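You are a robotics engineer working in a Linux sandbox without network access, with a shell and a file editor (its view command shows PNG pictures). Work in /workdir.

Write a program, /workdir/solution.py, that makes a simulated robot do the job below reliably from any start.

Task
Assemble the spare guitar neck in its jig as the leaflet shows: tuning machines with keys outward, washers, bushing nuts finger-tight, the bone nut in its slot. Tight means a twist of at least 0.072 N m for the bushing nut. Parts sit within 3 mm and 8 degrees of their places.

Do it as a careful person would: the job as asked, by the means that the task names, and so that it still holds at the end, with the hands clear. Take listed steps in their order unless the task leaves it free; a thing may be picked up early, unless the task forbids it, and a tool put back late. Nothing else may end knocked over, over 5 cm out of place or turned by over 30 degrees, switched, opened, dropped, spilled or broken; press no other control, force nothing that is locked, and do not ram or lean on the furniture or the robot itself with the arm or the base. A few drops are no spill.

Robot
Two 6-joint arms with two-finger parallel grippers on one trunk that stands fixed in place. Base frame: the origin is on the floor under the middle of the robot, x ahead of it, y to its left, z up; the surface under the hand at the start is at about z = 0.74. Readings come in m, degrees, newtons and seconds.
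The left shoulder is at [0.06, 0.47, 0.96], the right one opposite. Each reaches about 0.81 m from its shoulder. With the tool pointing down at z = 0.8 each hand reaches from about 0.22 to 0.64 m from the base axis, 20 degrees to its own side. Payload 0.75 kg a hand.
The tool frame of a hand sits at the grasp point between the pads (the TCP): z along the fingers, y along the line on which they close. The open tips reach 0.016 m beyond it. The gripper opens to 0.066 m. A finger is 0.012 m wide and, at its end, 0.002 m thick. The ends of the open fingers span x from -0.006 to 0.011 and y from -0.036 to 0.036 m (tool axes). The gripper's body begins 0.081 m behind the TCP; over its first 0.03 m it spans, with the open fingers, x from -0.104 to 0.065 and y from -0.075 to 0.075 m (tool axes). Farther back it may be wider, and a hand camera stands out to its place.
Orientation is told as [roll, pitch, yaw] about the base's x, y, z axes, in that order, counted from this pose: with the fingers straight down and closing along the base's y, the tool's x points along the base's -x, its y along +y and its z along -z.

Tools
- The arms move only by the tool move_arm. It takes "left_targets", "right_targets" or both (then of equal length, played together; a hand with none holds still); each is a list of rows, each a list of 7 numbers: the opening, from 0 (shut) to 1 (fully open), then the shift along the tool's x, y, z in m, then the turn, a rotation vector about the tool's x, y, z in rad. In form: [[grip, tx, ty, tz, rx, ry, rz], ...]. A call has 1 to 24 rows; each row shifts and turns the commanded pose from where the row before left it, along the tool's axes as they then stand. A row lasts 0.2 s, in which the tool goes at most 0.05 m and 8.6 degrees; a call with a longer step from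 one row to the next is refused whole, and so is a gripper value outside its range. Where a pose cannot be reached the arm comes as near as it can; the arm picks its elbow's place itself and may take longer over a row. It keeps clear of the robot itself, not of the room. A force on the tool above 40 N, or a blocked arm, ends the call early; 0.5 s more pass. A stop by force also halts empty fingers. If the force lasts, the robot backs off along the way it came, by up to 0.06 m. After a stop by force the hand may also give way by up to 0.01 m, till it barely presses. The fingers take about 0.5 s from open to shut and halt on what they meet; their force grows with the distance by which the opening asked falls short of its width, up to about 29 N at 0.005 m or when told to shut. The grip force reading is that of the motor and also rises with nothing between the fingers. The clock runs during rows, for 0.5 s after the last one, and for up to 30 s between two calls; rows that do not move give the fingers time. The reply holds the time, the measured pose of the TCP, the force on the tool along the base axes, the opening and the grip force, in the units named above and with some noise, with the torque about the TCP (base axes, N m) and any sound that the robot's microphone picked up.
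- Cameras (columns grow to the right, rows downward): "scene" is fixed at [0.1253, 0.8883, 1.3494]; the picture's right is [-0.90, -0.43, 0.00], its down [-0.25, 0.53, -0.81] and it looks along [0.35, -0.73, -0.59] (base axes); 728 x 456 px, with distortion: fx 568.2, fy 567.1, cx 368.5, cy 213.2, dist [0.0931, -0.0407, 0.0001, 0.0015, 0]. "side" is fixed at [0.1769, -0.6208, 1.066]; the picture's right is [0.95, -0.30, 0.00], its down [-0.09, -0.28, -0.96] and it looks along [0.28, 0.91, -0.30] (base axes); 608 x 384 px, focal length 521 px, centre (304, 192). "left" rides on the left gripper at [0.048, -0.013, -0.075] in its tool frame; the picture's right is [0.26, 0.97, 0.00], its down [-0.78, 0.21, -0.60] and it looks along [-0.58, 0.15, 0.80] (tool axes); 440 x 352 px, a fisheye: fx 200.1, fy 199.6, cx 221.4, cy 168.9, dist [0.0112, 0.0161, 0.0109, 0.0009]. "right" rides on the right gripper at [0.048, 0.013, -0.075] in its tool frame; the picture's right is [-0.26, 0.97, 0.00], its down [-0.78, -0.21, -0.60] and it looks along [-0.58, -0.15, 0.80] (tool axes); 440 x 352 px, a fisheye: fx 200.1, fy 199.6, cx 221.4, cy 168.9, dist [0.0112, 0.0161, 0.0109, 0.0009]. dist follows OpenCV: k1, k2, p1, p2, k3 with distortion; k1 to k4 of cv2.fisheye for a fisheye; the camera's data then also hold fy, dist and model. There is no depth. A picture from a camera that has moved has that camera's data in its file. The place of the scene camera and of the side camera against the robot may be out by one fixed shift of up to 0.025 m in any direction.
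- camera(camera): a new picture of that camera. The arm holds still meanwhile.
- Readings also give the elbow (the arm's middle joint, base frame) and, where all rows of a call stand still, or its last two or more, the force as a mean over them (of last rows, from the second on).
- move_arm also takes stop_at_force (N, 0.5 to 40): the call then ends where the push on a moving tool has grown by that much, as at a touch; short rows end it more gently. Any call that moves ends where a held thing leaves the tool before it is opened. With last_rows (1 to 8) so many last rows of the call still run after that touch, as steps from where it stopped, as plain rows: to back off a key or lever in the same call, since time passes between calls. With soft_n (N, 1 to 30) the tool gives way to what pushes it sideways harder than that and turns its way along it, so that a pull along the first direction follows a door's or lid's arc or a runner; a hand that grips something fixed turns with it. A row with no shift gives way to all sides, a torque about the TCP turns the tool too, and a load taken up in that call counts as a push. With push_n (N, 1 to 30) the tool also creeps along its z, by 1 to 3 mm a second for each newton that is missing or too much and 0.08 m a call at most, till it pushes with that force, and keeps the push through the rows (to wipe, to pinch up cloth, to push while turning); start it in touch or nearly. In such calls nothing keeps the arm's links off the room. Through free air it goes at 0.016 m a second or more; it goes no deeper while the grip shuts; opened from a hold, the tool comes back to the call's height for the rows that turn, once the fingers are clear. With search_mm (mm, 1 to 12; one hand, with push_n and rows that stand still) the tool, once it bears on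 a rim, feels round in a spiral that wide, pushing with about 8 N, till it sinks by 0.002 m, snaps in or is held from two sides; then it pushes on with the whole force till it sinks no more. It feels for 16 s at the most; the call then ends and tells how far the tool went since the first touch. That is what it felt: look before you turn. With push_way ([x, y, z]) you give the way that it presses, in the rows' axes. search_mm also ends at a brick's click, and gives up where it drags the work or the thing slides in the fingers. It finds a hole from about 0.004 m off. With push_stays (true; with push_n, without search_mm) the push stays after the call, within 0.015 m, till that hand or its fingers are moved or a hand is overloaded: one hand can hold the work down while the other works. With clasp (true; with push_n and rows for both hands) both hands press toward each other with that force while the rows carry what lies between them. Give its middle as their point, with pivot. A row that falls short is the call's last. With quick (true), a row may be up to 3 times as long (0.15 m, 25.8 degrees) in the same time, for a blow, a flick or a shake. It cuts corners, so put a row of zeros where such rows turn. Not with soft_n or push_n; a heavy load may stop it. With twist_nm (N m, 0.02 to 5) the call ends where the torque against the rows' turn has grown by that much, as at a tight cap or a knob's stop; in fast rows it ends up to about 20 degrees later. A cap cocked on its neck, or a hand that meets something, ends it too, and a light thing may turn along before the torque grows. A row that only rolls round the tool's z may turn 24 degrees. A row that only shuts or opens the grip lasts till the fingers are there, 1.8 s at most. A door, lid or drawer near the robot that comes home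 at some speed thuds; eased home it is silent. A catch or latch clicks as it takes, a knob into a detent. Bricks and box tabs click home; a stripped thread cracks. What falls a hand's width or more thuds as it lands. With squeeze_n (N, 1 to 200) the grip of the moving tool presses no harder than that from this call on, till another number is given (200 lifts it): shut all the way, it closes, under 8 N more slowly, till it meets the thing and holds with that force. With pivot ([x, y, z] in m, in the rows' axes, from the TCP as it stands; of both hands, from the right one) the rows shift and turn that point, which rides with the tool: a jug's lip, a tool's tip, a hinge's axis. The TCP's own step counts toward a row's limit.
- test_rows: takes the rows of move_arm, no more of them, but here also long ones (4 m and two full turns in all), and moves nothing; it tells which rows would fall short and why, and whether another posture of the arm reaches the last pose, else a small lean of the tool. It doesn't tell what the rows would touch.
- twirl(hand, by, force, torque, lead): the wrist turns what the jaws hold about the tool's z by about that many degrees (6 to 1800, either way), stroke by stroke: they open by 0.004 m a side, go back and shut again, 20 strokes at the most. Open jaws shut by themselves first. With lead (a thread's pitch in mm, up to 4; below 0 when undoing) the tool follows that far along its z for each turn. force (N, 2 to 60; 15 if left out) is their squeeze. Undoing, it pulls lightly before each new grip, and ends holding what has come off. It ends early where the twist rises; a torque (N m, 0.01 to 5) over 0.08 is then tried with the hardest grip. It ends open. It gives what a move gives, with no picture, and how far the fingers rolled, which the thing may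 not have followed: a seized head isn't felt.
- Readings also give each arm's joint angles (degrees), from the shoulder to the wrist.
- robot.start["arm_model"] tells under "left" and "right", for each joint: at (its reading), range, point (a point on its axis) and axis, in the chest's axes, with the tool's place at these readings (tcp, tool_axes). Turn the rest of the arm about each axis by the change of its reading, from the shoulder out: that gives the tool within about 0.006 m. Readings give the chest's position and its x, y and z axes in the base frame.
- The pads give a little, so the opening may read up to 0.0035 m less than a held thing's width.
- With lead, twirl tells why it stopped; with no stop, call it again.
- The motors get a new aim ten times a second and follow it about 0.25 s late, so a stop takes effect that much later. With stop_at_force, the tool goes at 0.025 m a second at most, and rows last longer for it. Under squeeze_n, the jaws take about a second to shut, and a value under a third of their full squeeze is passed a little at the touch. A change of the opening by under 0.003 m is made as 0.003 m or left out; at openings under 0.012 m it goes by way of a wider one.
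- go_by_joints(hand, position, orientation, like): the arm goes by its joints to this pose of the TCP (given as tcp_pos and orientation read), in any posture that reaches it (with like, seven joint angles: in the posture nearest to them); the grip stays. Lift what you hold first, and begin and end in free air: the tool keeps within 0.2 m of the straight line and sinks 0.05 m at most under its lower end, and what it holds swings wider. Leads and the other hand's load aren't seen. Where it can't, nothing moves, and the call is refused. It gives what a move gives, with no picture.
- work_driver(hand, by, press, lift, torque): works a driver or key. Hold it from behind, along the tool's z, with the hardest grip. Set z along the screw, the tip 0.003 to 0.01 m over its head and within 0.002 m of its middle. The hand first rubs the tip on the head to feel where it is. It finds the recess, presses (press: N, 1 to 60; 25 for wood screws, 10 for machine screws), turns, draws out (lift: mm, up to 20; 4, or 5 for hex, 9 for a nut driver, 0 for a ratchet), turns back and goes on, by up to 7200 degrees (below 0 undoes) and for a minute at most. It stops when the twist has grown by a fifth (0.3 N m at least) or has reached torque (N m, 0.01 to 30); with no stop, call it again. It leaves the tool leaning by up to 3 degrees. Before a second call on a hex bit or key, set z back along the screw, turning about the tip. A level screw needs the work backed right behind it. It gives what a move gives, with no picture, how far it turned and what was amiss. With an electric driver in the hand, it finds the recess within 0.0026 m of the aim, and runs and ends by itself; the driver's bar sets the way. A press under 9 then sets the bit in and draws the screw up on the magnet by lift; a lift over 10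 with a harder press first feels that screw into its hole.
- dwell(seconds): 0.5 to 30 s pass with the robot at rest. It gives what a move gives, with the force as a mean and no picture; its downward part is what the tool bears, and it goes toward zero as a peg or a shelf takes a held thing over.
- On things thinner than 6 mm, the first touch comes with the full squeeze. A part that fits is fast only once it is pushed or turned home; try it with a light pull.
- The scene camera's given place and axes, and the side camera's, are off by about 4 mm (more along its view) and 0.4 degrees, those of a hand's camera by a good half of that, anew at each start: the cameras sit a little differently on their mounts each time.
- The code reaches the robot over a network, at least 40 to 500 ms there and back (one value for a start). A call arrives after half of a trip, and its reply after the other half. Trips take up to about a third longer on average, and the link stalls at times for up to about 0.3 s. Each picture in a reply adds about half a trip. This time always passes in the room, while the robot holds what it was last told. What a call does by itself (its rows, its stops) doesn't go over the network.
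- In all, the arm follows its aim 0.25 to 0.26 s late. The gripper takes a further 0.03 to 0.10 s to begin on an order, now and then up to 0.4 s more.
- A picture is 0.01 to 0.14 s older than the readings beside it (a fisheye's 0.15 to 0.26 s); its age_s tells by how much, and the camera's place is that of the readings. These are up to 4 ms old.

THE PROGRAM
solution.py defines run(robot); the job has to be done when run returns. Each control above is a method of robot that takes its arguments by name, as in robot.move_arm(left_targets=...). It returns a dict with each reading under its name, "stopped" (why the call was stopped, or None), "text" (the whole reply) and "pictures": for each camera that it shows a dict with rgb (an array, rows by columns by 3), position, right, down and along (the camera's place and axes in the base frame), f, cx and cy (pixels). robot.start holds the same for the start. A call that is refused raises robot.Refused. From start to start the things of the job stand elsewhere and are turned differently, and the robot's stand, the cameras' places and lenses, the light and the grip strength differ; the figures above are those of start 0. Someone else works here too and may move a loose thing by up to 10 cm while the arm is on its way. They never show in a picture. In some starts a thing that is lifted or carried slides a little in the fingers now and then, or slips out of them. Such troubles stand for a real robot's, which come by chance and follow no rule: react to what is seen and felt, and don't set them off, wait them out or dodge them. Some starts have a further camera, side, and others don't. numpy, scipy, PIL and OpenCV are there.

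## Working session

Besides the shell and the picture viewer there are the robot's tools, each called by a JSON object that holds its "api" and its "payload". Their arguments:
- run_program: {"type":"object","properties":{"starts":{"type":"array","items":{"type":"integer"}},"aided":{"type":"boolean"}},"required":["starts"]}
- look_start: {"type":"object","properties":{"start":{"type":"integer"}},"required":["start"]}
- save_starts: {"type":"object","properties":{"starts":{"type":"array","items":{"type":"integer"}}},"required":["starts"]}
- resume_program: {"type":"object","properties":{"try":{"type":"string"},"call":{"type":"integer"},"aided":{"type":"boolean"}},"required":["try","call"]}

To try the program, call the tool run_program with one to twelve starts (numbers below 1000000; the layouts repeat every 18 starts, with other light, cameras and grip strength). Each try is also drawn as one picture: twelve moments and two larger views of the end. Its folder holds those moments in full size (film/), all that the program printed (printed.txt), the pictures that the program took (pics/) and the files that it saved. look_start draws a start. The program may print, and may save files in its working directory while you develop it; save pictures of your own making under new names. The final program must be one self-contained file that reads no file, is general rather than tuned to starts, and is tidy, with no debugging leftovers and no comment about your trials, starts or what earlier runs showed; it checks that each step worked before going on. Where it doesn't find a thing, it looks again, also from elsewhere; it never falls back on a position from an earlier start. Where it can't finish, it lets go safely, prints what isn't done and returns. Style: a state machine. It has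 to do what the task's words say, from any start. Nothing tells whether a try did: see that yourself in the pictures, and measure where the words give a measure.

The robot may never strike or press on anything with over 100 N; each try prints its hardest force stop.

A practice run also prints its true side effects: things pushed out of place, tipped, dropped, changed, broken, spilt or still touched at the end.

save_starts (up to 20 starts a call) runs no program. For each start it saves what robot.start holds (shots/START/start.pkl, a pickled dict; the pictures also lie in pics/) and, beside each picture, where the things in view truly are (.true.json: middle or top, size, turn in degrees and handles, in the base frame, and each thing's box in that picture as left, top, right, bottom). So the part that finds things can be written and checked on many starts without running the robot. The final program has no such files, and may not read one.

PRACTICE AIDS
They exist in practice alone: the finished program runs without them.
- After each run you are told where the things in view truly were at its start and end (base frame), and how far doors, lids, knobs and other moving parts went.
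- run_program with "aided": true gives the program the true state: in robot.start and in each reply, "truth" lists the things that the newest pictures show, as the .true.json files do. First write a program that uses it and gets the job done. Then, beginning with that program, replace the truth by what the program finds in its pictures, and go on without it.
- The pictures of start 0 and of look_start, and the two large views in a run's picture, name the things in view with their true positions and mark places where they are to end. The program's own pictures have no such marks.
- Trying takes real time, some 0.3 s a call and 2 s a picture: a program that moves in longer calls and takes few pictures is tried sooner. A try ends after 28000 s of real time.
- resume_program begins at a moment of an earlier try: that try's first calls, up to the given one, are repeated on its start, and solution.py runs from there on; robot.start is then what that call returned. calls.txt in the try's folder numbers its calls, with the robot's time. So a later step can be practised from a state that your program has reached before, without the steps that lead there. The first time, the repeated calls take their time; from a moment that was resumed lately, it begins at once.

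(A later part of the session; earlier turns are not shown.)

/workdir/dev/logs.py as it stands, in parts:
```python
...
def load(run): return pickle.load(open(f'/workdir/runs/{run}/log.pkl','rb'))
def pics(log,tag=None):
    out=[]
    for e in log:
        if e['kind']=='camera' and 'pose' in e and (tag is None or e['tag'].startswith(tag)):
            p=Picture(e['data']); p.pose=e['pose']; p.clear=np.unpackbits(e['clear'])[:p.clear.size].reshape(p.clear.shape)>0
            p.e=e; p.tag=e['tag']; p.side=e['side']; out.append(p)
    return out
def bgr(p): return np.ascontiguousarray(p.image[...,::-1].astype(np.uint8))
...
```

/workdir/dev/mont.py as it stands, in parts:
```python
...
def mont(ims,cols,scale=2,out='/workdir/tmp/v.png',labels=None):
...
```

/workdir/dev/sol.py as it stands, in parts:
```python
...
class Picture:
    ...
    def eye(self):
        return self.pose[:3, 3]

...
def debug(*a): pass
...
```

```bash
cd /workdir && cut -c1-170 runs/051_start23/debug.txt | head -90; ls runs/051_start23/pics | head -8
```

```text
5 jig 50 [ 412.  -111.2] 0.0
9 orient right 48 [-3.3  3.3] -3.5 180 192
13 fingers [ 3.1 -2.8 -2.5]
18 orient left 47 [ 1.8 30.8] -0.5 180 200
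22 fingers [ 3.4  1.5 -2.8]
22 == state (20, 'survey', 0) t=40
67 table [-220. -400.] [268. 624.]
67 body 73 [114.1  -0.2  22. ] 0.5
67 body 62 [-132.   36.    0.] -0.5
67 bodies [115.9  -0.3  22. ] 0.0 [-134.5   35.2   -0. ] -0.0
67 found tuning machine [-160.4  499.8   -0. ] 0 119
67 found tuning machine [-147.   371.1   -0. ] 0 118
67 found tuning machine [-107.9  230.1    0. ] 0 117
67 found tuning machine [-55.3 353.8  -0. ] 0 104
67 found tuning machine [-189.1  252.2    0. ] 0 94
67 found tuning machine [-100.9  605.5    0. ] 0 92
67 found washer [-138.5  113.3    7.7] 0 206
67 found bushing nut [-148.3 -104.     7.7] 0 195
67 found washer [-135.8   38.     7.7] 0 191
67 found washer [-133.3  152.     7.7] 0 185
67 found washer [-101.2   82.6    7.7] 0 172
67 found washer [-131.3    1.2    7.7] 0 170
67 found bushing nut [ 51.7 134.9  -0. ] 0 169
67 found bushing nut [-65.8  28.2  -0. ] 0 168
67 found washer [-143.8  -36.7    7.7] 0 167
67 found bushing nut [  29.2 -108.2    0. ] 0 147
67 found bushing nut [-71.8 177.5   0. ] 0 143
67 found bone nut [-135.   -77.9   15.3] 0 118
67 == state (20, 'machines', 0) t=95
67 fetch aside bushing nut [ 51.7 134.9  -0. ] 0 left 16 [-66. 140.] 16
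70 sight bushing nut [-0.5  0.1 -0.  -0.   0.  -2. ] 1.41
70 rivals [(133, 0), (111, 180), (86, 90)]
72 sight bushing nut [-0.2  0.  -0.  -0.   0.   2.8] 1.48
78 landed [ 0.1 -0.2 -0.3]
79 picked [-0.7  0.7 -0.3] 10.4
81 in hand [-0.1 -0.1 -0.1 -0.  -0.  -0. ] 155 158
83 in hand [ 0.1 -0.   0.1 -0.   0.   0. ] 134 137
87 put down [-66.6 138.8   0.4] 0 [-0.6 -1.1  0.5]
89 fetch aside bushing nut [-65.8  28.2  -0. ] 0 right 0 [-66.  92.] 0
92 sight bushing nut [-0.6 -0.4 -0.  -0.   0.   3.9] 1.07
92 rivals [(107, 0), (110, 90)]
94 sight bushing nut [ 0.2 -0.1 -0.  -0.   0.  -1.9] 1.22
100 landed [-0.1  0.4  0.1]
101 picked [ 0.3 -0.3 -0.2] 10.4
103 in hand [-0.1 -0.2 -0.1  0.   0.   0. ] 102 107
105 in hand [ 0.1 -0.   0.   0.  -0.   0. ] 118 127
109 put down [-64.3  91.7  -0.1] 0 [ 1.7 -0.3 -0.1]
111 fetch tuning machine [-189.1  252.2    0. ] 0 (23.0, 40.0) right -16 None
113 sight tuning machine [-0.7 -0.8 -0.2  0.   0.  -1.9] 0.94
113 rivals [(93, 0)]
115 sight tuning machine [ 0.1  0.6  0.   0.   0.  -1.1] 0.82
119 landed [ 0.4  0.1 -0.9]
120 picked [ 0.4 -0.3 -1. ] 19.1
122 in hand [-0.3  0.1 -0.1 -0.  -0.   0. ] 75 87
124 in hand [ 1.1 -0.   0.2 -0.  -0.  -0. ] 96 101
131 seat [-0.1  0.  -0.2] 0.3 -0.1
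135 sight tuning machine [-0.6 -0.   0.2  0.3 -1.9 -3.5] 0.28
135 TROUBLE machines Trouble('a tuning machine is not in its pocket')
135 == state (20, 'recover', 1) t=217
140 == state (20, 'search', 1) t=223
144 found bushing nut [33.  87.5 22. ] 180 120
156 == state (20, 'orient', 1) t=253
156 fetch aside bushing nut [33.  87.5 22. ] 180 right -36 [ -58. -106.] 48
159 sight bushing nut [-1.4  2.  -0.   0.  -0.  -2.3] 1.05
159 rivals []
159 TROUBLE machines Trouble('a bushing nut is not where it was')
159 == state (20, 'recover', 2) t=284
164 == state (20, 'search', 2) t=290
169 found bushing nut [-45.4  37.2  27.2] 90 107
169 == state (20, 'orient', 2) t=301
169 fetch aside bushing nut [-45.4  37.2  27.2] 90 right -36 [-66. -77.] 48
171 sight bushing nut [ 0.3 -2.5 -0.  -0.  -0.   3. ] 0.95
171 rivals [(96, 90)]
173 sight bushing nut [ 0.2  1.7 -0.   0.  -0.  -2.8] 0.8
179 landed [ 0.5 -0.1  0.8]
180 picked [ 0.8 -0.4  0.3] 0.0
181 TROUBLE machines Trouble('the fingers have missed a bushing nut')
181 == state (20, 'recover', 3) t=331
186 == state (20, 'search', 3) t=336
186 fetch aside bushing nut [-44.9  36.4  27.2] 90 right -36 [-66. -77.] 48
188 sight bushing nut [-0.2  0.1 -0.   0.  -0.   0.3] 0.78
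188 rivals []
190 sight bushing nut [ 0.2 -1.3  0.   0.   0.   1.8] 0.82
208 landed [0.  0.4 0.6]
209 picked [ 0.3  0.2 -0.1] 0.0
210 TROUBLE machines Trouble('the fingers have missed a bushing nut')
210 == state (20, 'recover', 4) t=359
215 == state (20, 'search', 4) t=364
215 fetch aside bushing nut [-45.   35.2  27.2] 90 right -36 [-66. -77.] 48
217 sight bushing nut [-0.2  0.6 -0.   0.  -0.  -0.3] 0.95
000_left.json
000_left.png
000_right.json
000_right.png
000_scene.json
000_scene.png
000_side.json
000_side.png
```

```bash
cd /workdir && cut -c1-170 runs/051_start11/debug.txt | grep -n "found\|neck\|TROUBLE\|fetch\|seat" | head -150 | cut -d: -f2-
```

```text
66 found tuning machine [-75.6 140.2   0. ] 0 115
66 found tuning machine [-153.5  238.1    0. ] 0 112
66 found tuning machine [-96.7 434.8   0. ] 0 104
66 found tuning machine [-84.2 340.1   0. ] 0 104
66 found tuning machine [-124.6  553.    -0. ] 0 102
66 found tuning machine [-171.7  341.5    0. ] 0 93
66 found washer [-114.4   32.2   16. ] 0 208
66 found washer [-143.7  146.6    7.7] 0 204
66 found washer [-114.4  104.1   16. ] 0 204
66 found washer [-137.7   -0.1    7.7] 0 184
66 found washer [-99.7 -40.2   7.7] 0 182
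66 found washer [-143.6   69.9    7.7] 0 155
66 found bushing nut [-206.   181.9    0. ] 0 139
66 found bushing nut [ 72.7 319.4   0. ] 0 126
66 found bushing nut [-190.4  196.8   12. ] 180 114
66 found bone nut [-135.2  -77.8   15.3] 0 113
66 found bushing nut [-48.2 186.2  -0. ] 0 112
66 found bushing nut [ -46.7 -203.6   12. ] 180 109
66 found bushing nut [-107.3  200.6   12. ] 180 104
66 fetch tuning machine [-153.5  238.1    0. ] 0 (23.0, 40.0) left -32 None
89 seat [-0.4  0.4 -0.2] 0.2 0.2
93 fetch tuning machine [-124.6  553.    -0. ] 0 (23.0, 0.0) left 0 [-198.   20.]
116 fetch tuning machine [-198.6   18.9    0. ] 0 (23.0, 0.0) right -28 None
141 seat [-0.9  0.4  0.3] 0.2 -0.1
145 fetch tuning machine [-96.7 434.8   0. ] 0 (23.0, -40.0) left 0 [-198.   20.]
167 fetch tuning machine [-198.3   18.8    0. ] 0 (23.0, -40.0) right 20 None
188 seat [-0.  -0.1 -1. ] 0.5 -0.1
192 fetch tuning machine [-171.7  341.5    0. ] 0 (-23.0, 40.0) left 20 None
214 seat [-0.7 -0.7 -0.7] 0.3 -0.1
218 fetch tuning machine [-84.2 340.1   0. ] 0 (-23.0, 0.0) left 40 None
240 seat [-1.3  0.4 -1. ] 0.2 -0.1
244 fetch tuning machine [-75.6 140.2   0. ] 0 (-23.0, -40.0) left 0 [-198.   20.]
263 fetch tuning machine [-198.1   18.7    0. ] 0 (-23.0, -40.0) right 20 None
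284 seat [-1.2 -0.2 -1. ] 0.3 -0.2
301 neck [115.7  -0.3  -9. ] [ 0.   0.1 -0.1] [ 97 101  64  86]
311 neck [114.3  -0.3  -0.8] [ 0.   0.4 -0.4] [91 98 65 88]
314 neck [116.3   2.1  38.3] [ 0.5 -0.1 -0.1] [ 89  99  80 105]
317 neck [-2.4  0.4 41.2] [ 1.3 -0.1 -0.1] [ 88 103  47  49]
320 neck [-3.2  0.1 32.5] [ 1.6  0.3 -0.2] [71 96 52 54]
323 neck [-2.8  1.  41.2] [ 1.4 -0.1 -0.2] [82 99 46 47]
326 neck [ 0.9  1.9 32.1] [2.  0.  0.3] [84 96 53 54]
329 neck [-2.5 -0.7 44. ] [ 1.5 -0.3 -0.3] [84 99 45 47]
332 neck [ 1.  -0.6 35.3] [ 1.6 -0.1  0. ] [82 97 50 51]
335 neck [-1.1  0.2 20.7] [0.9 0.3 0.1] [84 97 53 54]
338 neck [-1.2 -0.1 14.6] [ 0.1  0.  -0.1] [82 96 52 53]
341 neck [-1.2 -0.3  7.5] [-0.7  0.2  0. ] [60 72 48 53]
344 neck [-0.6 -0.2  7.7] [-0.5  0.1 -0.1] [57 74 49 53]
347 neck [-1.1 -0.7  7.3] [-0.2  0.5  0.1] [67 82 47 51]
350 neck [-0.4 -0.4  8.3] [-0.7  0.1 -0.2] [ 90 109  49  52]
353 neck [-0.9 -0.3  8.6] [ 0.3 -0.  -0.1] [ 97 107  50  52]
356 neck [-0.5 -0.6  7.7] [-0.3 -0.1 -0.2] [101 110  48  53]
359 neck [ 0.3 -0.4  7.6] [-0.4 -0.2 -0.3] [106 114  51  54]
362 neck [-0.6 -0.2  8.4] [-0.5  0.2  0. ] [105 111  51  53]
365 neck [-1.  -0.9  7.6] [-0.2  0.2 -0. ] [107 117  49  53]
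368 neck [-0.8 -0.4  7.8] [-0.2  0.4  0.1] [107 117  49  53]
374 neck [ 0.3 -2.4  2. ] [ 0.5 -0.2 -0.1] [54 79 51 53]
374 neck heights [2.4 7.1]
374 TROUBLE neck Trouble('the neck is not down in the jig')
383 neck [-1.1 -0.9 -0.1] [ 0.1 -0.1 -0.3] [64 78 48 53]
393 neck [-0.8 -1.4  2.4] [1.  0.4 0. ] [70 77 50 52]
396 neck [ 0.1 -1.   1.6] [ 0.6  0.4 -0.1] [ 91 105  50  53]
402 neck [-0.1 -1.8  0.5] [0.1 0.1 0.1] [47 92 50 54]
402 neck heights [0.5 1. ]
402 fetch washer [-114.4  104.1   16. ] 0 (23.0, 0.0) right 20 None
433 fetch washer [-114.4   32.2   16. ] 0 (23.0, 40.0) left 24 None
458 fetch washer [-99.7 -40.2   7.7] 0 (23.0, -40.0) right 0 None
461 TROUBLE washers Trouble('a washer is not where it was')
470 found washer [-99.8 -40.3   7.7] 0 178
470 fetch washer [-143.6   69.9    7.7] 0 (23.0, -40.0) right 0 None
494 TROUBLE washers Trouble('the fingers have missed a washer')
499 fetch washer [-144.4   70.     7.7] 0 (23.0, -40.0) right 0 None
529 fetch washer [-143.7  146.6    7.7] 0 (-23.0, 40.0) left 0 None
532 TROUBLE washers Trouble('a washer is not where it was')
541 found washer [-143.9  146.7    7.7] 0 182
541 fetch washer [-143.9  146.7    7.7] 0 (-23.0, 40.0) left 0 None
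543 TROUBLE washers Trouble('a washer is not where it was')
552 found washer [-140.1  -64.1   12.2] 35 114
552 fetch washer [-137.7   -0.1    7.7] 0 (-23.0, 0.0) right 0 None
555 TROUBLE washers Trouble('a washer is not where it was')
564 found washer [-138.    -0.1    7.7] 0 186
564 fetch washer [-99.8 -40.3   7.7] 0 (-23.0, 0.0) right 0 None
598 fetch washer [-138.    -0.1    7.7] 0 (-23.0, -40.0) right 0 None
626 fetch washer [-140.1  -64.1   12.2] 35 (-23.0, 40.0) right 9 None
629 TROUBLE washers Trouble('a washer is not where it was')
638 found washer [-145.2  136.6   16. ] 0 97
638 fetch washer [-145.2  136.6   16. ] 0 (-23.0, 40.0) left 12 None
641 TROUBLE washers Trouble('a washer is not where it was')
662 TROUBLE washers Missing('no loose washer is in sight')
706 found washer [ -1.  343.6  54.9] 0 89
706 fetch washer [ -1.  343.6  54.9] 0 (-23.0, 40.0) left 0 None
710 TROUBLE washers Trouble('a washer is not where it was')
716 found washer [ -0.9 455.7  54.9] 0 94
716 fetch washer [ -0.9 455.7  54.9] 0 (-23.0, 40.0) left 0 None
728 TROUBLE washers Trouble('the fingers have missed a washer')
733 fetch washer [ -1.  457.3  54.9] 0 (-23.0, 40.0) left 0 None
750 TROUBLE washers Trouble('the fingers have missed a washer')
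755 fetch washer [ -1.3 456.   54.9] 0 (-23.0, 40.0) left 0 None
757 TROUBLE washers Trouble('a washer is not where it was')
763 found washer [-33.4 430.6  10. ] 0 82
763 TROUBLE washers Trouble('no washer can be reached')
765 TROUBLE washers Trouble('no washer can be reached')
767 TROUBLE washers Trouble('no washer can be reached')
769 TROUBLE washers Trouble('no washer can be reached')
```

```bash
cd /workdir && cat dev/mont.py; cat > tmp/a.py <<'E'
from logs import *
log=load('051_start23')
P=[p for p in pics(log) if 118<p.e['n']<150]
print([p.e['n'] for p in P])
mont([bgr(p) for p in P[:6]],3)
for e in log:
    if 125<=e.get('n',0)<=135: print(e['n'],e['kind'],e.get('text','')[:100] if e.get('text') else '', e.get('pose',np.eye(4))[:3,3], e['reply'].get('right_gripper_width'), e['reply'].get('right_ft_force'))
E
dev/py tmp/a.py
```

```text
import sys,cv2,numpy as np
def mont(ims,cols,scale=2,out='/workdir/tmp/v.png',labels=None):
    ims=[cv2.imread(i) if isinstance(i,str) else i for i in ims]
    ims=[cv2.resize(i,None,fx=scale,fy=scale,interpolation=cv2.INTER_CUBIC) if scale!=1 else i.copy() for i in ims]
    ims=[cv2.cvtColor(i,cv2.COLOR_GRAY2BGR) if i.ndim==2 else i for i in ims]
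    h=max(i.shape[0] for i in ims); w=max(i.shape[1] for i in ims)
    rows=(len(ims)+cols-1)//cols
    M=np.zeros((rows*h,cols*w,3),np.uint8)
    for k,i in enumerate(ims):
        if labels: cv2.putText(i,str(labels[k]),(3,14),0,0.5,(0,255,255),1)
        M[k//cols*h:k//cols*h+i.shape[0],k%cols*w:k%cols*w+i.shape[1]]=i
    cv2.imwrite(out,M)
if __name__=='__main__':
    fs=sys.argv[3:]
    mont(fs,int(sys.argv[1]),float(sys.argv[2]),labels=[f.split('/')[-1] for f in fs])
[122, 124, 135, 142, 144, 146, 148]
125 go_by_joints  [29.88 39.11 55.42] 0.0191 [11.3, 9.1, -4.3]
126 move_arm  [29.76 39.22 55.7 ] 0.0191 [10.9, 9.0, -3.9]
127 go_by_joints  [29.66 39.18 48.46] 0.0191 [-9.7, -8.0, 1.6]
128 move_arm  [29.76 39.48 48.35] 0.0191 [-9.8, -8.1, 2.1]
129 go_by_joints  [31.62 39.37 42.91] 0.0191 [-10.3, -9.0, 2.9]
130 move_arm  [31.66 39.66 42.93] 0.0191 [-10.3, -8.5, 3.7]
131 move_arm  [29.63 39.93 39.01] 0.0191 [-15.3, -12.6, 8.4]
132 move_arm  [31.79 42.14 43.6 ] 0.0191 [2.7, 2.1, -3.2]
133 move_arm  [32.36 42.57 44.27] 0.0299 [-3.8, -3.7, -1.9]
134 move_arm  [32.53 42.91 74.98] 0.0299 [-0.6, -0.8, -4.5]
135 camera  [  3.62  53.08 161.37] None None
```

View /workdir/tmp/v.png

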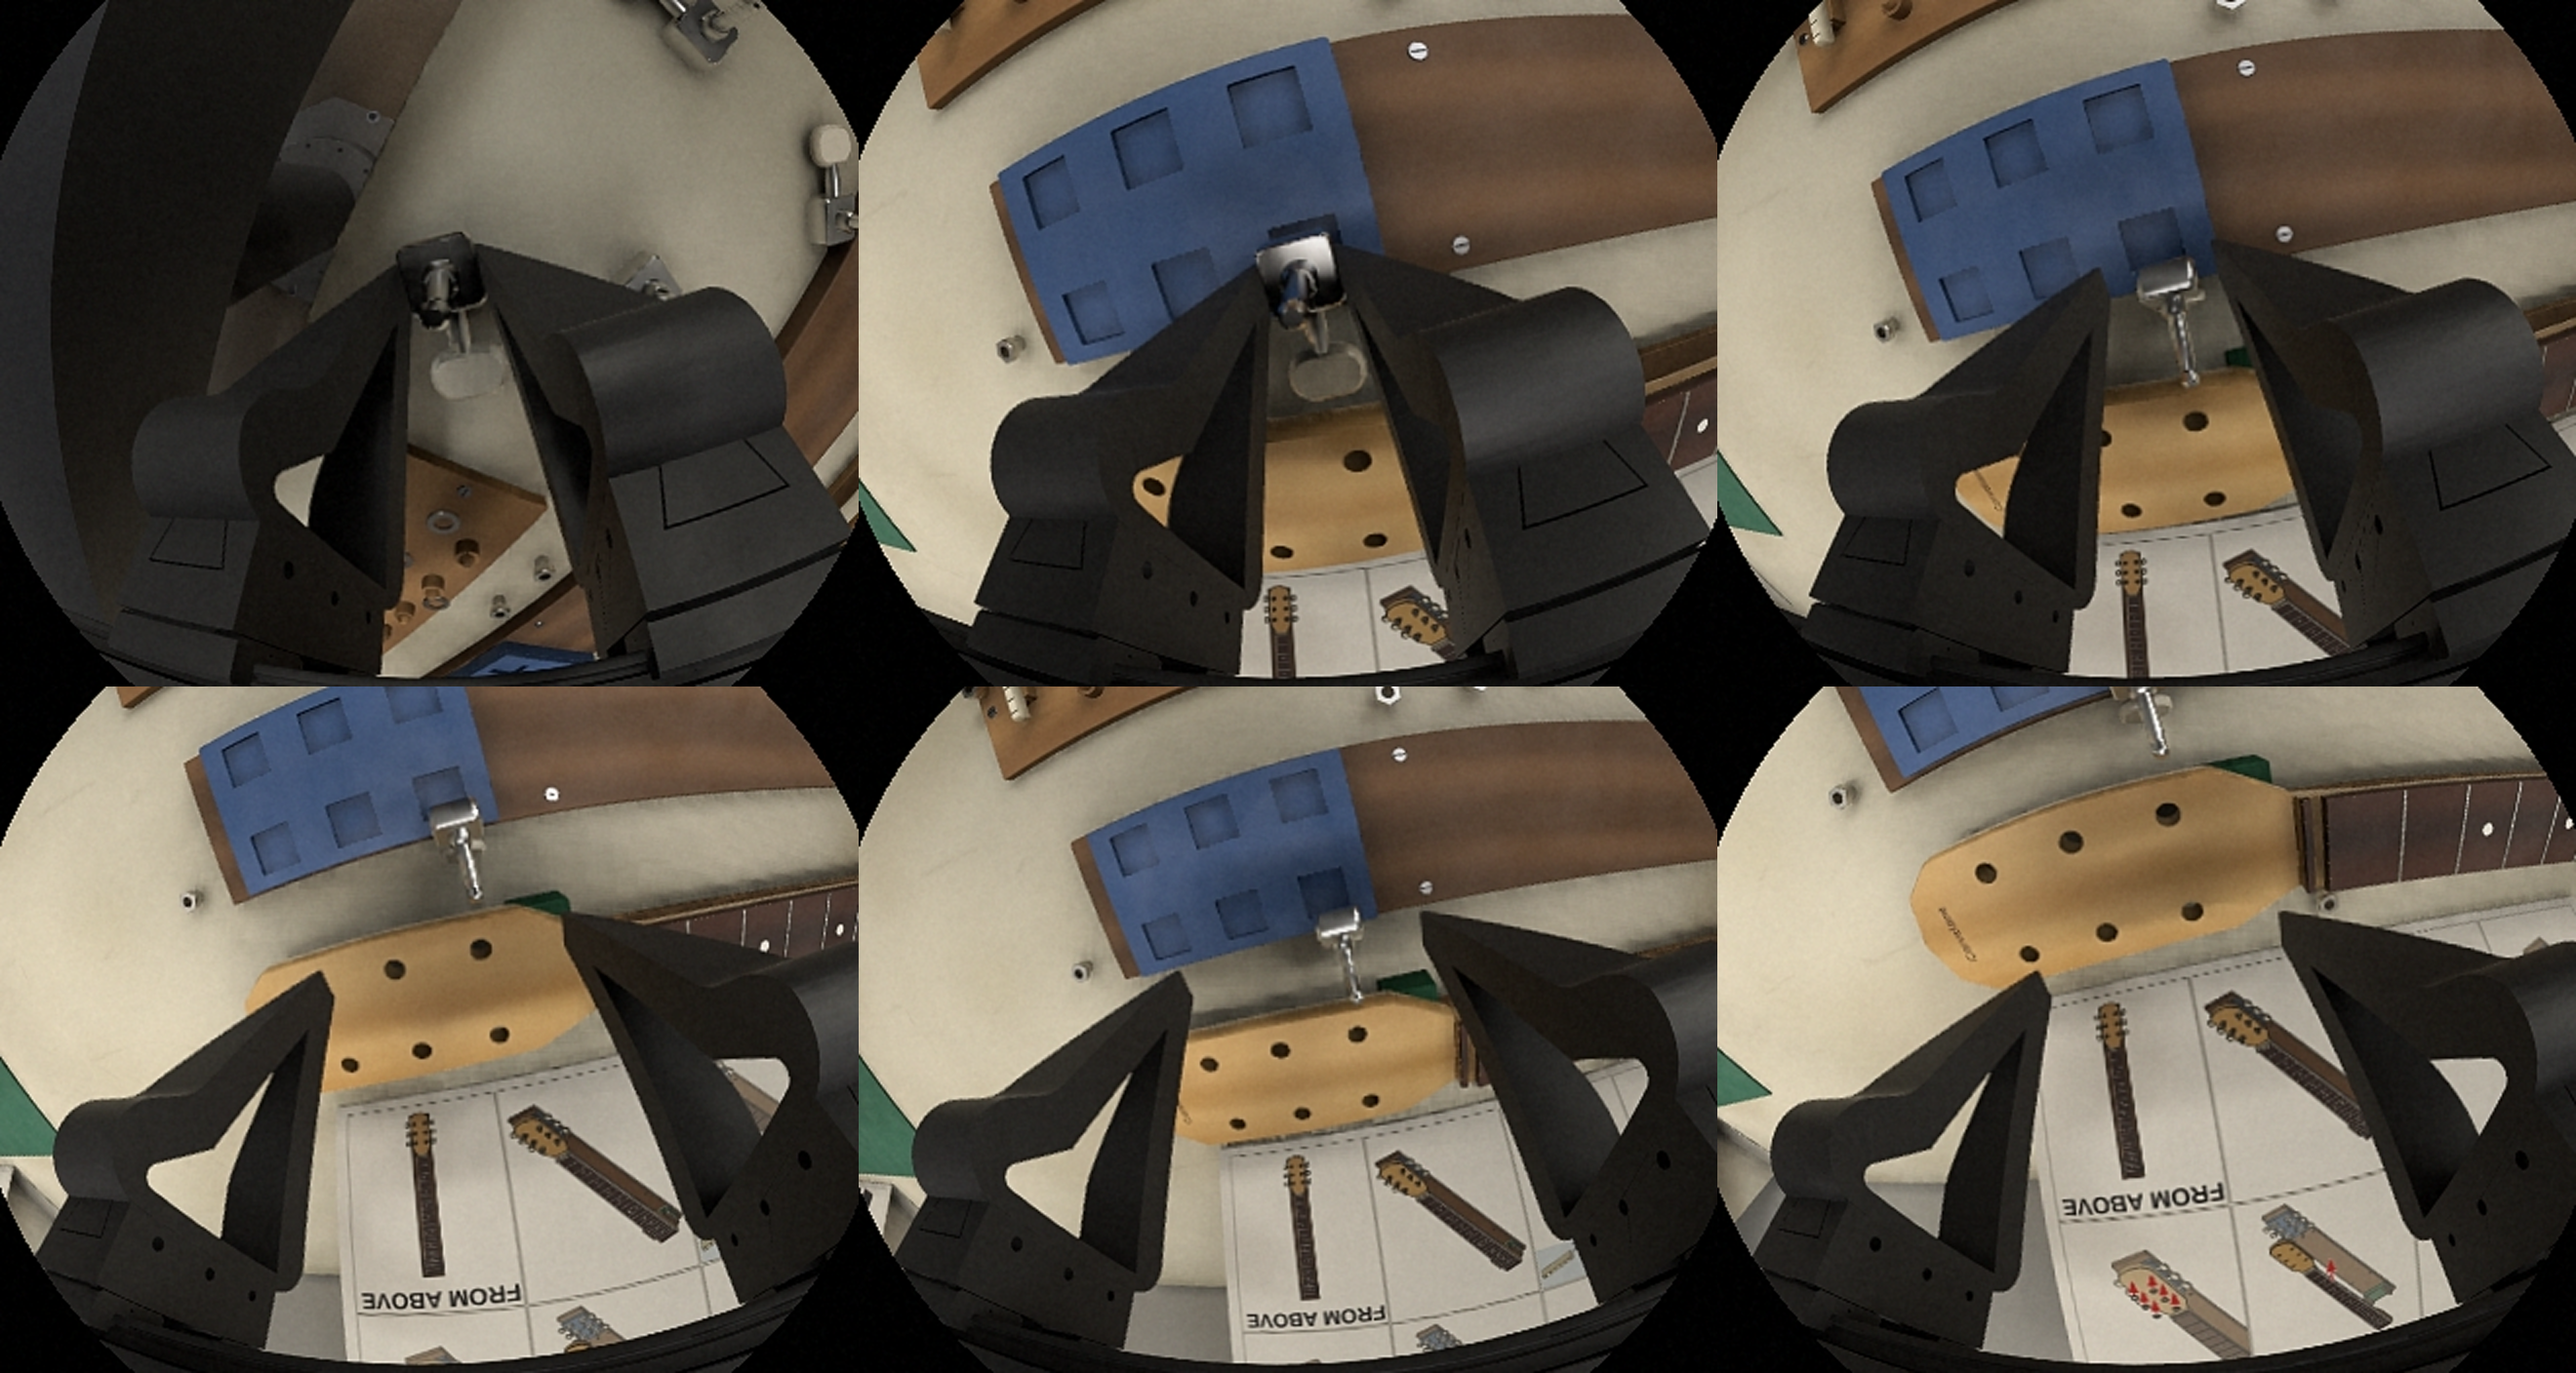

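```bash
cd /workdir && ls runs/051_start13/pics | awk 'NR%2==0' | tr '\n' ' ' | cut -c1-3000; grep -n "camera" runs/051_start13/calls.txt | awk '{print $1}' | cut -d: -f2 | tr '\n' ' '
```

```text
000_left.png 000_right.png 000_scene.png 000_side.png 006_scene.png 009_right.png 011_right.png 014_right.png 016_right.png 020_left.png 023_left.png 025_left.png 028_left.png 030_left.png 033_left.png 035_left.png 038_left.png 040_left.png 043_left.png 045_left.png 048_left.png 051_left.png 054_left.png 056_left.png 059_left.png 063_right.png 065_right.png 068_right.png 070_right.png 073_right.png 075_right.png 078_right.png 081_right.png 084_right.png 088_left.png 091_left.png 098_left.png 101_left.png 111_right.png 113_right.png 128_right.png 131_right.png 144_right.png 148_left.png 150_left.png 157_left.png 160_left.png 170_right.png 172_right.png 179_right.png 182_right.png 194_right.png 197_left.png 199_left.png 213_left.png 217_left.png 228_right.png 230_right.png 238_right.png 240_right.png 251_right.png 262_right.png 266_left.png 268_left.png 275_left.png 277_left.png 295_right.png 298_right.png 305_right.png 307_right.png 319_right.png 323_left.png 325_left.png 333_left.png 340_left.png 342_left.png 346_left.png 348_left.png 355_left.png 363_left.png 366_left.png 368_left.png 370_left.png 372_left.png 374_left.png 377_right.png 380_right.png 383_right.png 385_right.png 392_right.png 395_right.png 410_right.png 417_right.png 419_right.png 421_right.png 424_right.png 426_right.png 428_right.png 431_left.png 433_left.png 437_left.png 439_left.png 441_left.png 443_left.png 445_left.png 447_left.png 449_left.png 451_left.png 453_left.png 455_left.png 457_left.png 459_left.png 463_right.png 465_right.png 467_right.png 469_right.png 472_right.png 474_right.png 476_right.png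 478_right.png 480_right.png 483_right.png 485_right.png 487_right.png 489_right.png 491_right.png 493_right.png 495_right.png 497_right.png 500_right.png 504_left.png 506_left.png 508_left.png 510_left.png 512_left.png 515_left.png 517_left.png 519_left.png 521_left.png 523_left.png 525_left.png 527_left.png 531_right.png 533_right.png 535_right.png 537_right.png 539_right.png 541_right.png 543_right.png 545_right.png 547_right.png 551_left.png 553_left.png 555_left.png 557_left.png 559_left.png 562_left.png 564_left.png 566_left.png 568_left.png 570_left.png 572_left.png 574_left.png 
5 7 9 11 13 16 18 20 22 24 26 28 30 32 34 36 38 41 43 45 47 50 52 54 56 58 60 62 65 67 70 72 79 81 90 92 105 108 119 122 124 131 133 142 144 151 153 164 167 169 182 185 195 197 204 206 216 227 230 232 239 241 258 260 267 269 280 284 286 293 300 302 305 307 314 322 324 326 328 330 332 335 337 339 341 348 351 365 372 374 376 378 380 382 385 387 390 392 394 396 398 400 402 404 406 408 410 412 415 417 419 421 424 426 428 430 432 434 436 438 440 442 444 446 448 451 455 457 459 461 463 465 467 469 471 473 475 477 480 482 484 486 488 490 492 494 496 500 502 504 506 508 510 512 514 516 518 520 522 
```

```bash
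cd /workdir && cat > dev/pp.py <<'E'
import sys,glob,cv2,numpy as np
from mont import mont
def picmap(run):
    fs=sorted((f for f in glob.glob(f'/workdir/runs/{run}/pics/*.png') if not f.split('/')[-1].startswith('000')),key=lambda f:int(f.split('/')[-1].split('_')[0]))
    ns=[int(l.split()[0]) for l in open(f'/workdir/runs/{run}/calls.txt') if l.split() and l.split()[-1]=='camera']
    return dict(zip(ns[-len(fs):],fs))
if __name__=='__main__':
    m=picmap(sys.argv[1]); ns=[int(a) for a in sys.argv[4:]]
    mont([m[n] for n in ns],int(sys.argv[2]),float(sys.argv[3]),labels=ns)
E
dev/py dev/pp.py 051_start13 3 1.2 286 293 300 314 322 324 348 351 365
```

```text
(no output)
```

View /workdir/tmp/v.png

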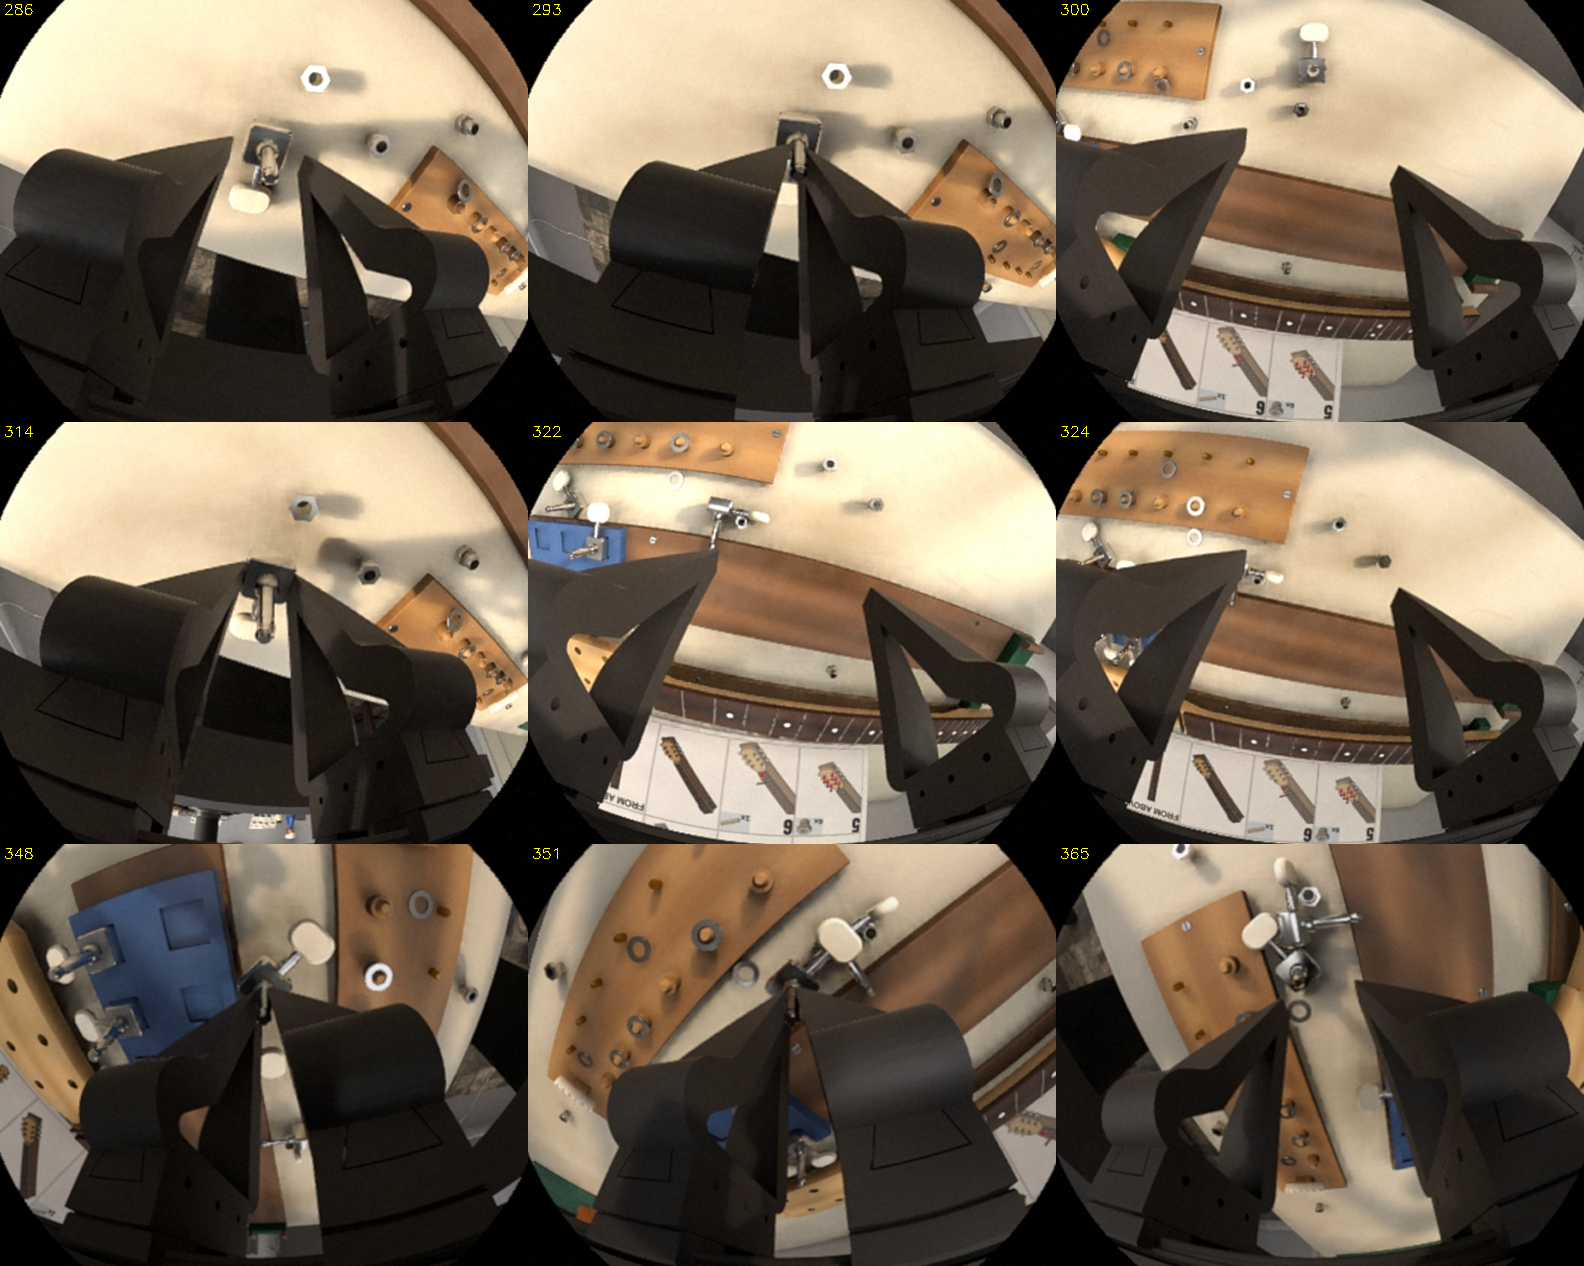

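```bash
cd /workdir && cat > tmp/a.py <<'E'
from logs import *
import re
for run in ('051_start0','051_start11','051_start23'):
    log=load(run); by={e['n']:e for e in log if 'n' in e}
    for l in open(f'runs/{run}/debug.txt'):
        if ' seat ' in l:
            n=int(l.split()[0]); a,b,c=by[n],by[n+1],by[n+2]
            if 'pose' in c and c['reply'].get(a['side']+'_gripper_width',0)>0.025:
                print(run,l.strip(),'ease',(b['pose']-a['pose'])[:3,3],'open',(c['pose']-b['pose'])[:3,3],'F',a['reply'][a['side']+'_ft_force'],b['reply'][a['side']+'_ft_force'])
    del log,by
E
dev/py tmp/a.py
```

```text
051_start0 108 seat [ 0.1 -0.1  0.7] 0.2 -0.2 ease [-0.2  0.1  0.1] open [-0.4   1.2  -0.09] F [-13.2, 14.9, 7.2] [7.3, -10.2, -4.3]
051_start0 166 seat [-0.6 -0.2 -0.4] 0.2 -0.3 ease [-0.31 -0.22  0.11] open [ 0.09  0.3  -1.09] F [-17.7, -18.3, 9.3] [9.8, 14.6, -1.8]
051_start0 213 seat [ 1.3 -0.4 -1.3] 0.3 0.2 ease [-0.19  0.11  0.2 ] open [-0.09  0.39  1.3 ] F [-13.5, -12.7, 6.1] [4.0, 3.1, -4.8]
051_start0 240 seat [-0.7 -0.2 -0.4] 0.5 0.1 ease [-0.3  0.5  0.9] open [-0.5 -0.2  0.4] F [4.9, -6.4, 9.8] [0.5, 1.1, -4.9]
051_start0 271 seat [-0.8  0.3 -0.7] 0.6 -0.0 ease [-0.1   0.09  0.18] open [-0.1 -0.1 -0.2] F [-11.5, 17.9, 7.3] [4.4, -5.9, -4.0]
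051_start0 321 seat [-0.4 -0.3 -0.8] 0.1 0.0 ease [-0.2 -0.   0.2] open [ 0.01 -0.2   0.89] F [-11.0, -11.0, 6.3] [0.9, 0.7, -4.4]
051_start11 89 seat [-0.4  0.4 -0.2] 0.2 0.2 ease [-0.3  0.3 -0. ] open [-0.39 -0.01  0.01] F [-14.9, 17.5, 8.2] [11.5, -16.3, -4.5]
051_start11 141 seat [-0.9  0.4  0.3] 0.2 -0.1 ease [-0.01 -0.21  0.26] open [-1.41 -0.93  0.59] F [-16.7, -16.4, 10.3] [12.1, 14.4, -3.3]
051_start11 188 seat [-0.  -0.1 -1. ] 0.5 -0.1 ease [-0.01 -0.03  0.14] open [0.55 1.82 4.02] F [-13.9, -14.0, 5.5] [10.8, 9.4, -5.5]
051_start11 214 seat [-0.7 -0.7 -0.7] 0.3 -0.1 ease [-0.21  0.1   0.09] open [ 0.1  -0.4   0.42] F [0.6, 0.6, 7.1] [4.1, -3.8, -4.8]
051_start11 240 seat [-1.3  0.4 -1. ] 0.2 -0.1 ease [-0.27  0.48  0.1 ] open [-1.31 -0.51 -0.29] F [-11.3, 16.4, 7.1] [1.7, -1.6, -3.6]
051_start11 284 seat [-1.2 -0.2 -1. ] 0.3 -0.2 ease [-0.08 -0.13  0.21] open [-0.12  0.99  2.05] F [-5.2, -5.7, 7.0] [5.9, 4.1, -5.4]
051_start23 131 seat [-0.1  0.  -0.2] 0.3 -0.1 ease [2.16 2.22 4.59] open [0.57 0.42 0.67] F [-15.3, -12.6, 8.4] [2.7, 2.1, -3.2]
```

```bash
cd /workdir && cut -c1-170 runs/051_start11/debug.txt | sed -n '/^458 fetch/,/^641 TROUBLE/p' | grep -v "== state" | head -100; dev/py dev/pp.py 051_start11 3 1.2 461 532 543 555 629 641
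```

```text
458 fetch washer [-99.7 -40.2   7.7] 0 (23.0, -40.0) right 0 None
461 sight washer [-0.8 -0.4  0.  -0.   0.  -0. ] 0.99
461 rivals []
461 TROUBLE washers Trouble('a washer is not where it was')
470 found washer [-99.8 -40.3   7.7] 0 178
470 fetch washer [-143.6   69.9    7.7] 0 (23.0, -40.0) right 0 None
473 sight washer [-0.6  0.4  0.   0.  -0.  -0. ] 1.35
473 rivals [(133, 0), (106, 0), (117, 35)]
475 sight washer [-0.2 -0.3  0.  -0.   0.  -0. ] 1.37
491 landed [ 0.6 -0.5  0.6]
493 picked [-0.7  0.1  2.5] 0.0
494 TROUBLE washers Trouble('the fingers have missed a washer')
499 fetch washer [-144.4   70.     7.7] 0 (23.0, -40.0) right 0 None
501 sight washer [ 0.5 -0.2  0.  -0.   0.  -0. ] 1.32
501 rivals [(122, 0), (105, 0), (119, 35)]
503 sight washer [-0.2 -0.1 -0.  -0.  -0.  -0. ] 1.44
513 landed [ 0.8 -0.1  0.7]
515 picked [-2.  -0.4  1. ] 14.0
517 in hand [-1.  -0.  -0.5 -0.   0.  -0. ] 108 114
521 in hand [ 0.2  0.1  0.1 -0.   0.   0. ] 73 74
525 over (-0.6, 0) [-1.1  0.5  1.9] [-1.  -0.  -5.3]
529 sight washer [-0.6 -0.6 -0.5 -0.   0.  -0. ] 1.04
529 fetch washer [-143.7  146.6    7.7] 0 (-23.0, 40.0) left 0 None
532 sight washer [-0.4 -0.1 -0.  -0.   0.  -0. ] 0.89
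532 rivals []
532 TROUBLE washers Trouble('a washer is not where it was')
541 found washer [-143.9  146.7    7.7] 0 182
541 fetch washer [-143.9  146.7    7.7] 0 (-23.0, 40.0) left 0 None
543 sight washer [ 0.   0.3 -0.   0.  -0.  -0. ] 0.86
543 rivals []
543 TROUBLE washers Trouble('a washer is not where it was')
552 found washer [-140.1  -64.1   12.2] 35 114
552 fetch washer [-137.7   -0.1    7.7] 0 (-23.0, 0.0) right 0 None
555 sight washer [-0.5 -0.4 -0.  -0.   0.  -0. ] 1.23
555 rivals []
555 TROUBLE washers Trouble('a washer is not where it was')
564 found washer [-138.    -0.1    7.7] 0 186
564 fetch washer [-99.8 -40.3   7.7] 0 (-23.0, 0.0) right 0 None
566 sight washer [-0.8 -0.2 -0.  -0.   0.  -0. ] 1.26
566 rivals [(123, 0), (105, 0), (118, 35)]
568 sight washer [-0.5  0.3 -0.  -0.   0.   0. ] 1.17
584 landed [ 0.8 -0.4  0.6]
586 picked [ 0.7 -1.1  0.4] 14.3
588 in hand [ 0.6 -0.1  0.3 -0.  -0.  -0. ] 176 190
590 in hand [ 0. -0.  0.  0.  0. -0.] 145 146
594 over (-0.6, 0) [-2.  -0.5  0.6] [-1.2 -0.8 -6. ]
598 sight washer [ 0.5 -0.5 -0.2  0.  -0.  -0. ] 1.12
598 fetch washer [-138.    -0.1    7.7] 0 (-23.0, -40.0) right 0 None
600 sight washer [-0.4 -0.3  0.  -0.   0.  -0. ] 1.21
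600 rivals [(124, 0), (124, 0), (126, 35)]
602 sight washer [ 0.3 -0.1 -0.  -0.  -0.   0. ] 1.39
612 landed [ 0.7 -0.4  0.7]
614 picked [1.4 0.4 0.8] 14.3
616 in hand [0.4 0.1 0.2 0.  0.  0. ] 135 150
618 in hand [ 0.1  0.1  0.  -0.  -0.  -0. ] 124 125
622 over (-0.6, 0) [-1.8  0.1  0.5] [-1.4  0.3 -7. ]
626 sight washer [-1.2 -1.  -0.1  0.   0.   0. ] 0.99
626 fetch washer [-140.1  -64.1   12.2] 35 (-23.0, 40.0) right 9 None
629 sight washer [ 2.6 -2.2  0.5 12.8 -1.9  1.6] 0.47
629 rivals []
629 TROUBLE washers Trouble('a washer is not where it was')
638 found washer [-145.2  136.6   16. ] 0 97
638 fetch washer [-145.2  136.6   16. ] 0 (-23.0, 40.0) left 12 None
641 sight washer [ 1.7 -0.  -0.   0.   0.   0. ] 0.12
641 rivals []
641 TROUBLE washers Trouble('a washer is not where it was')
```

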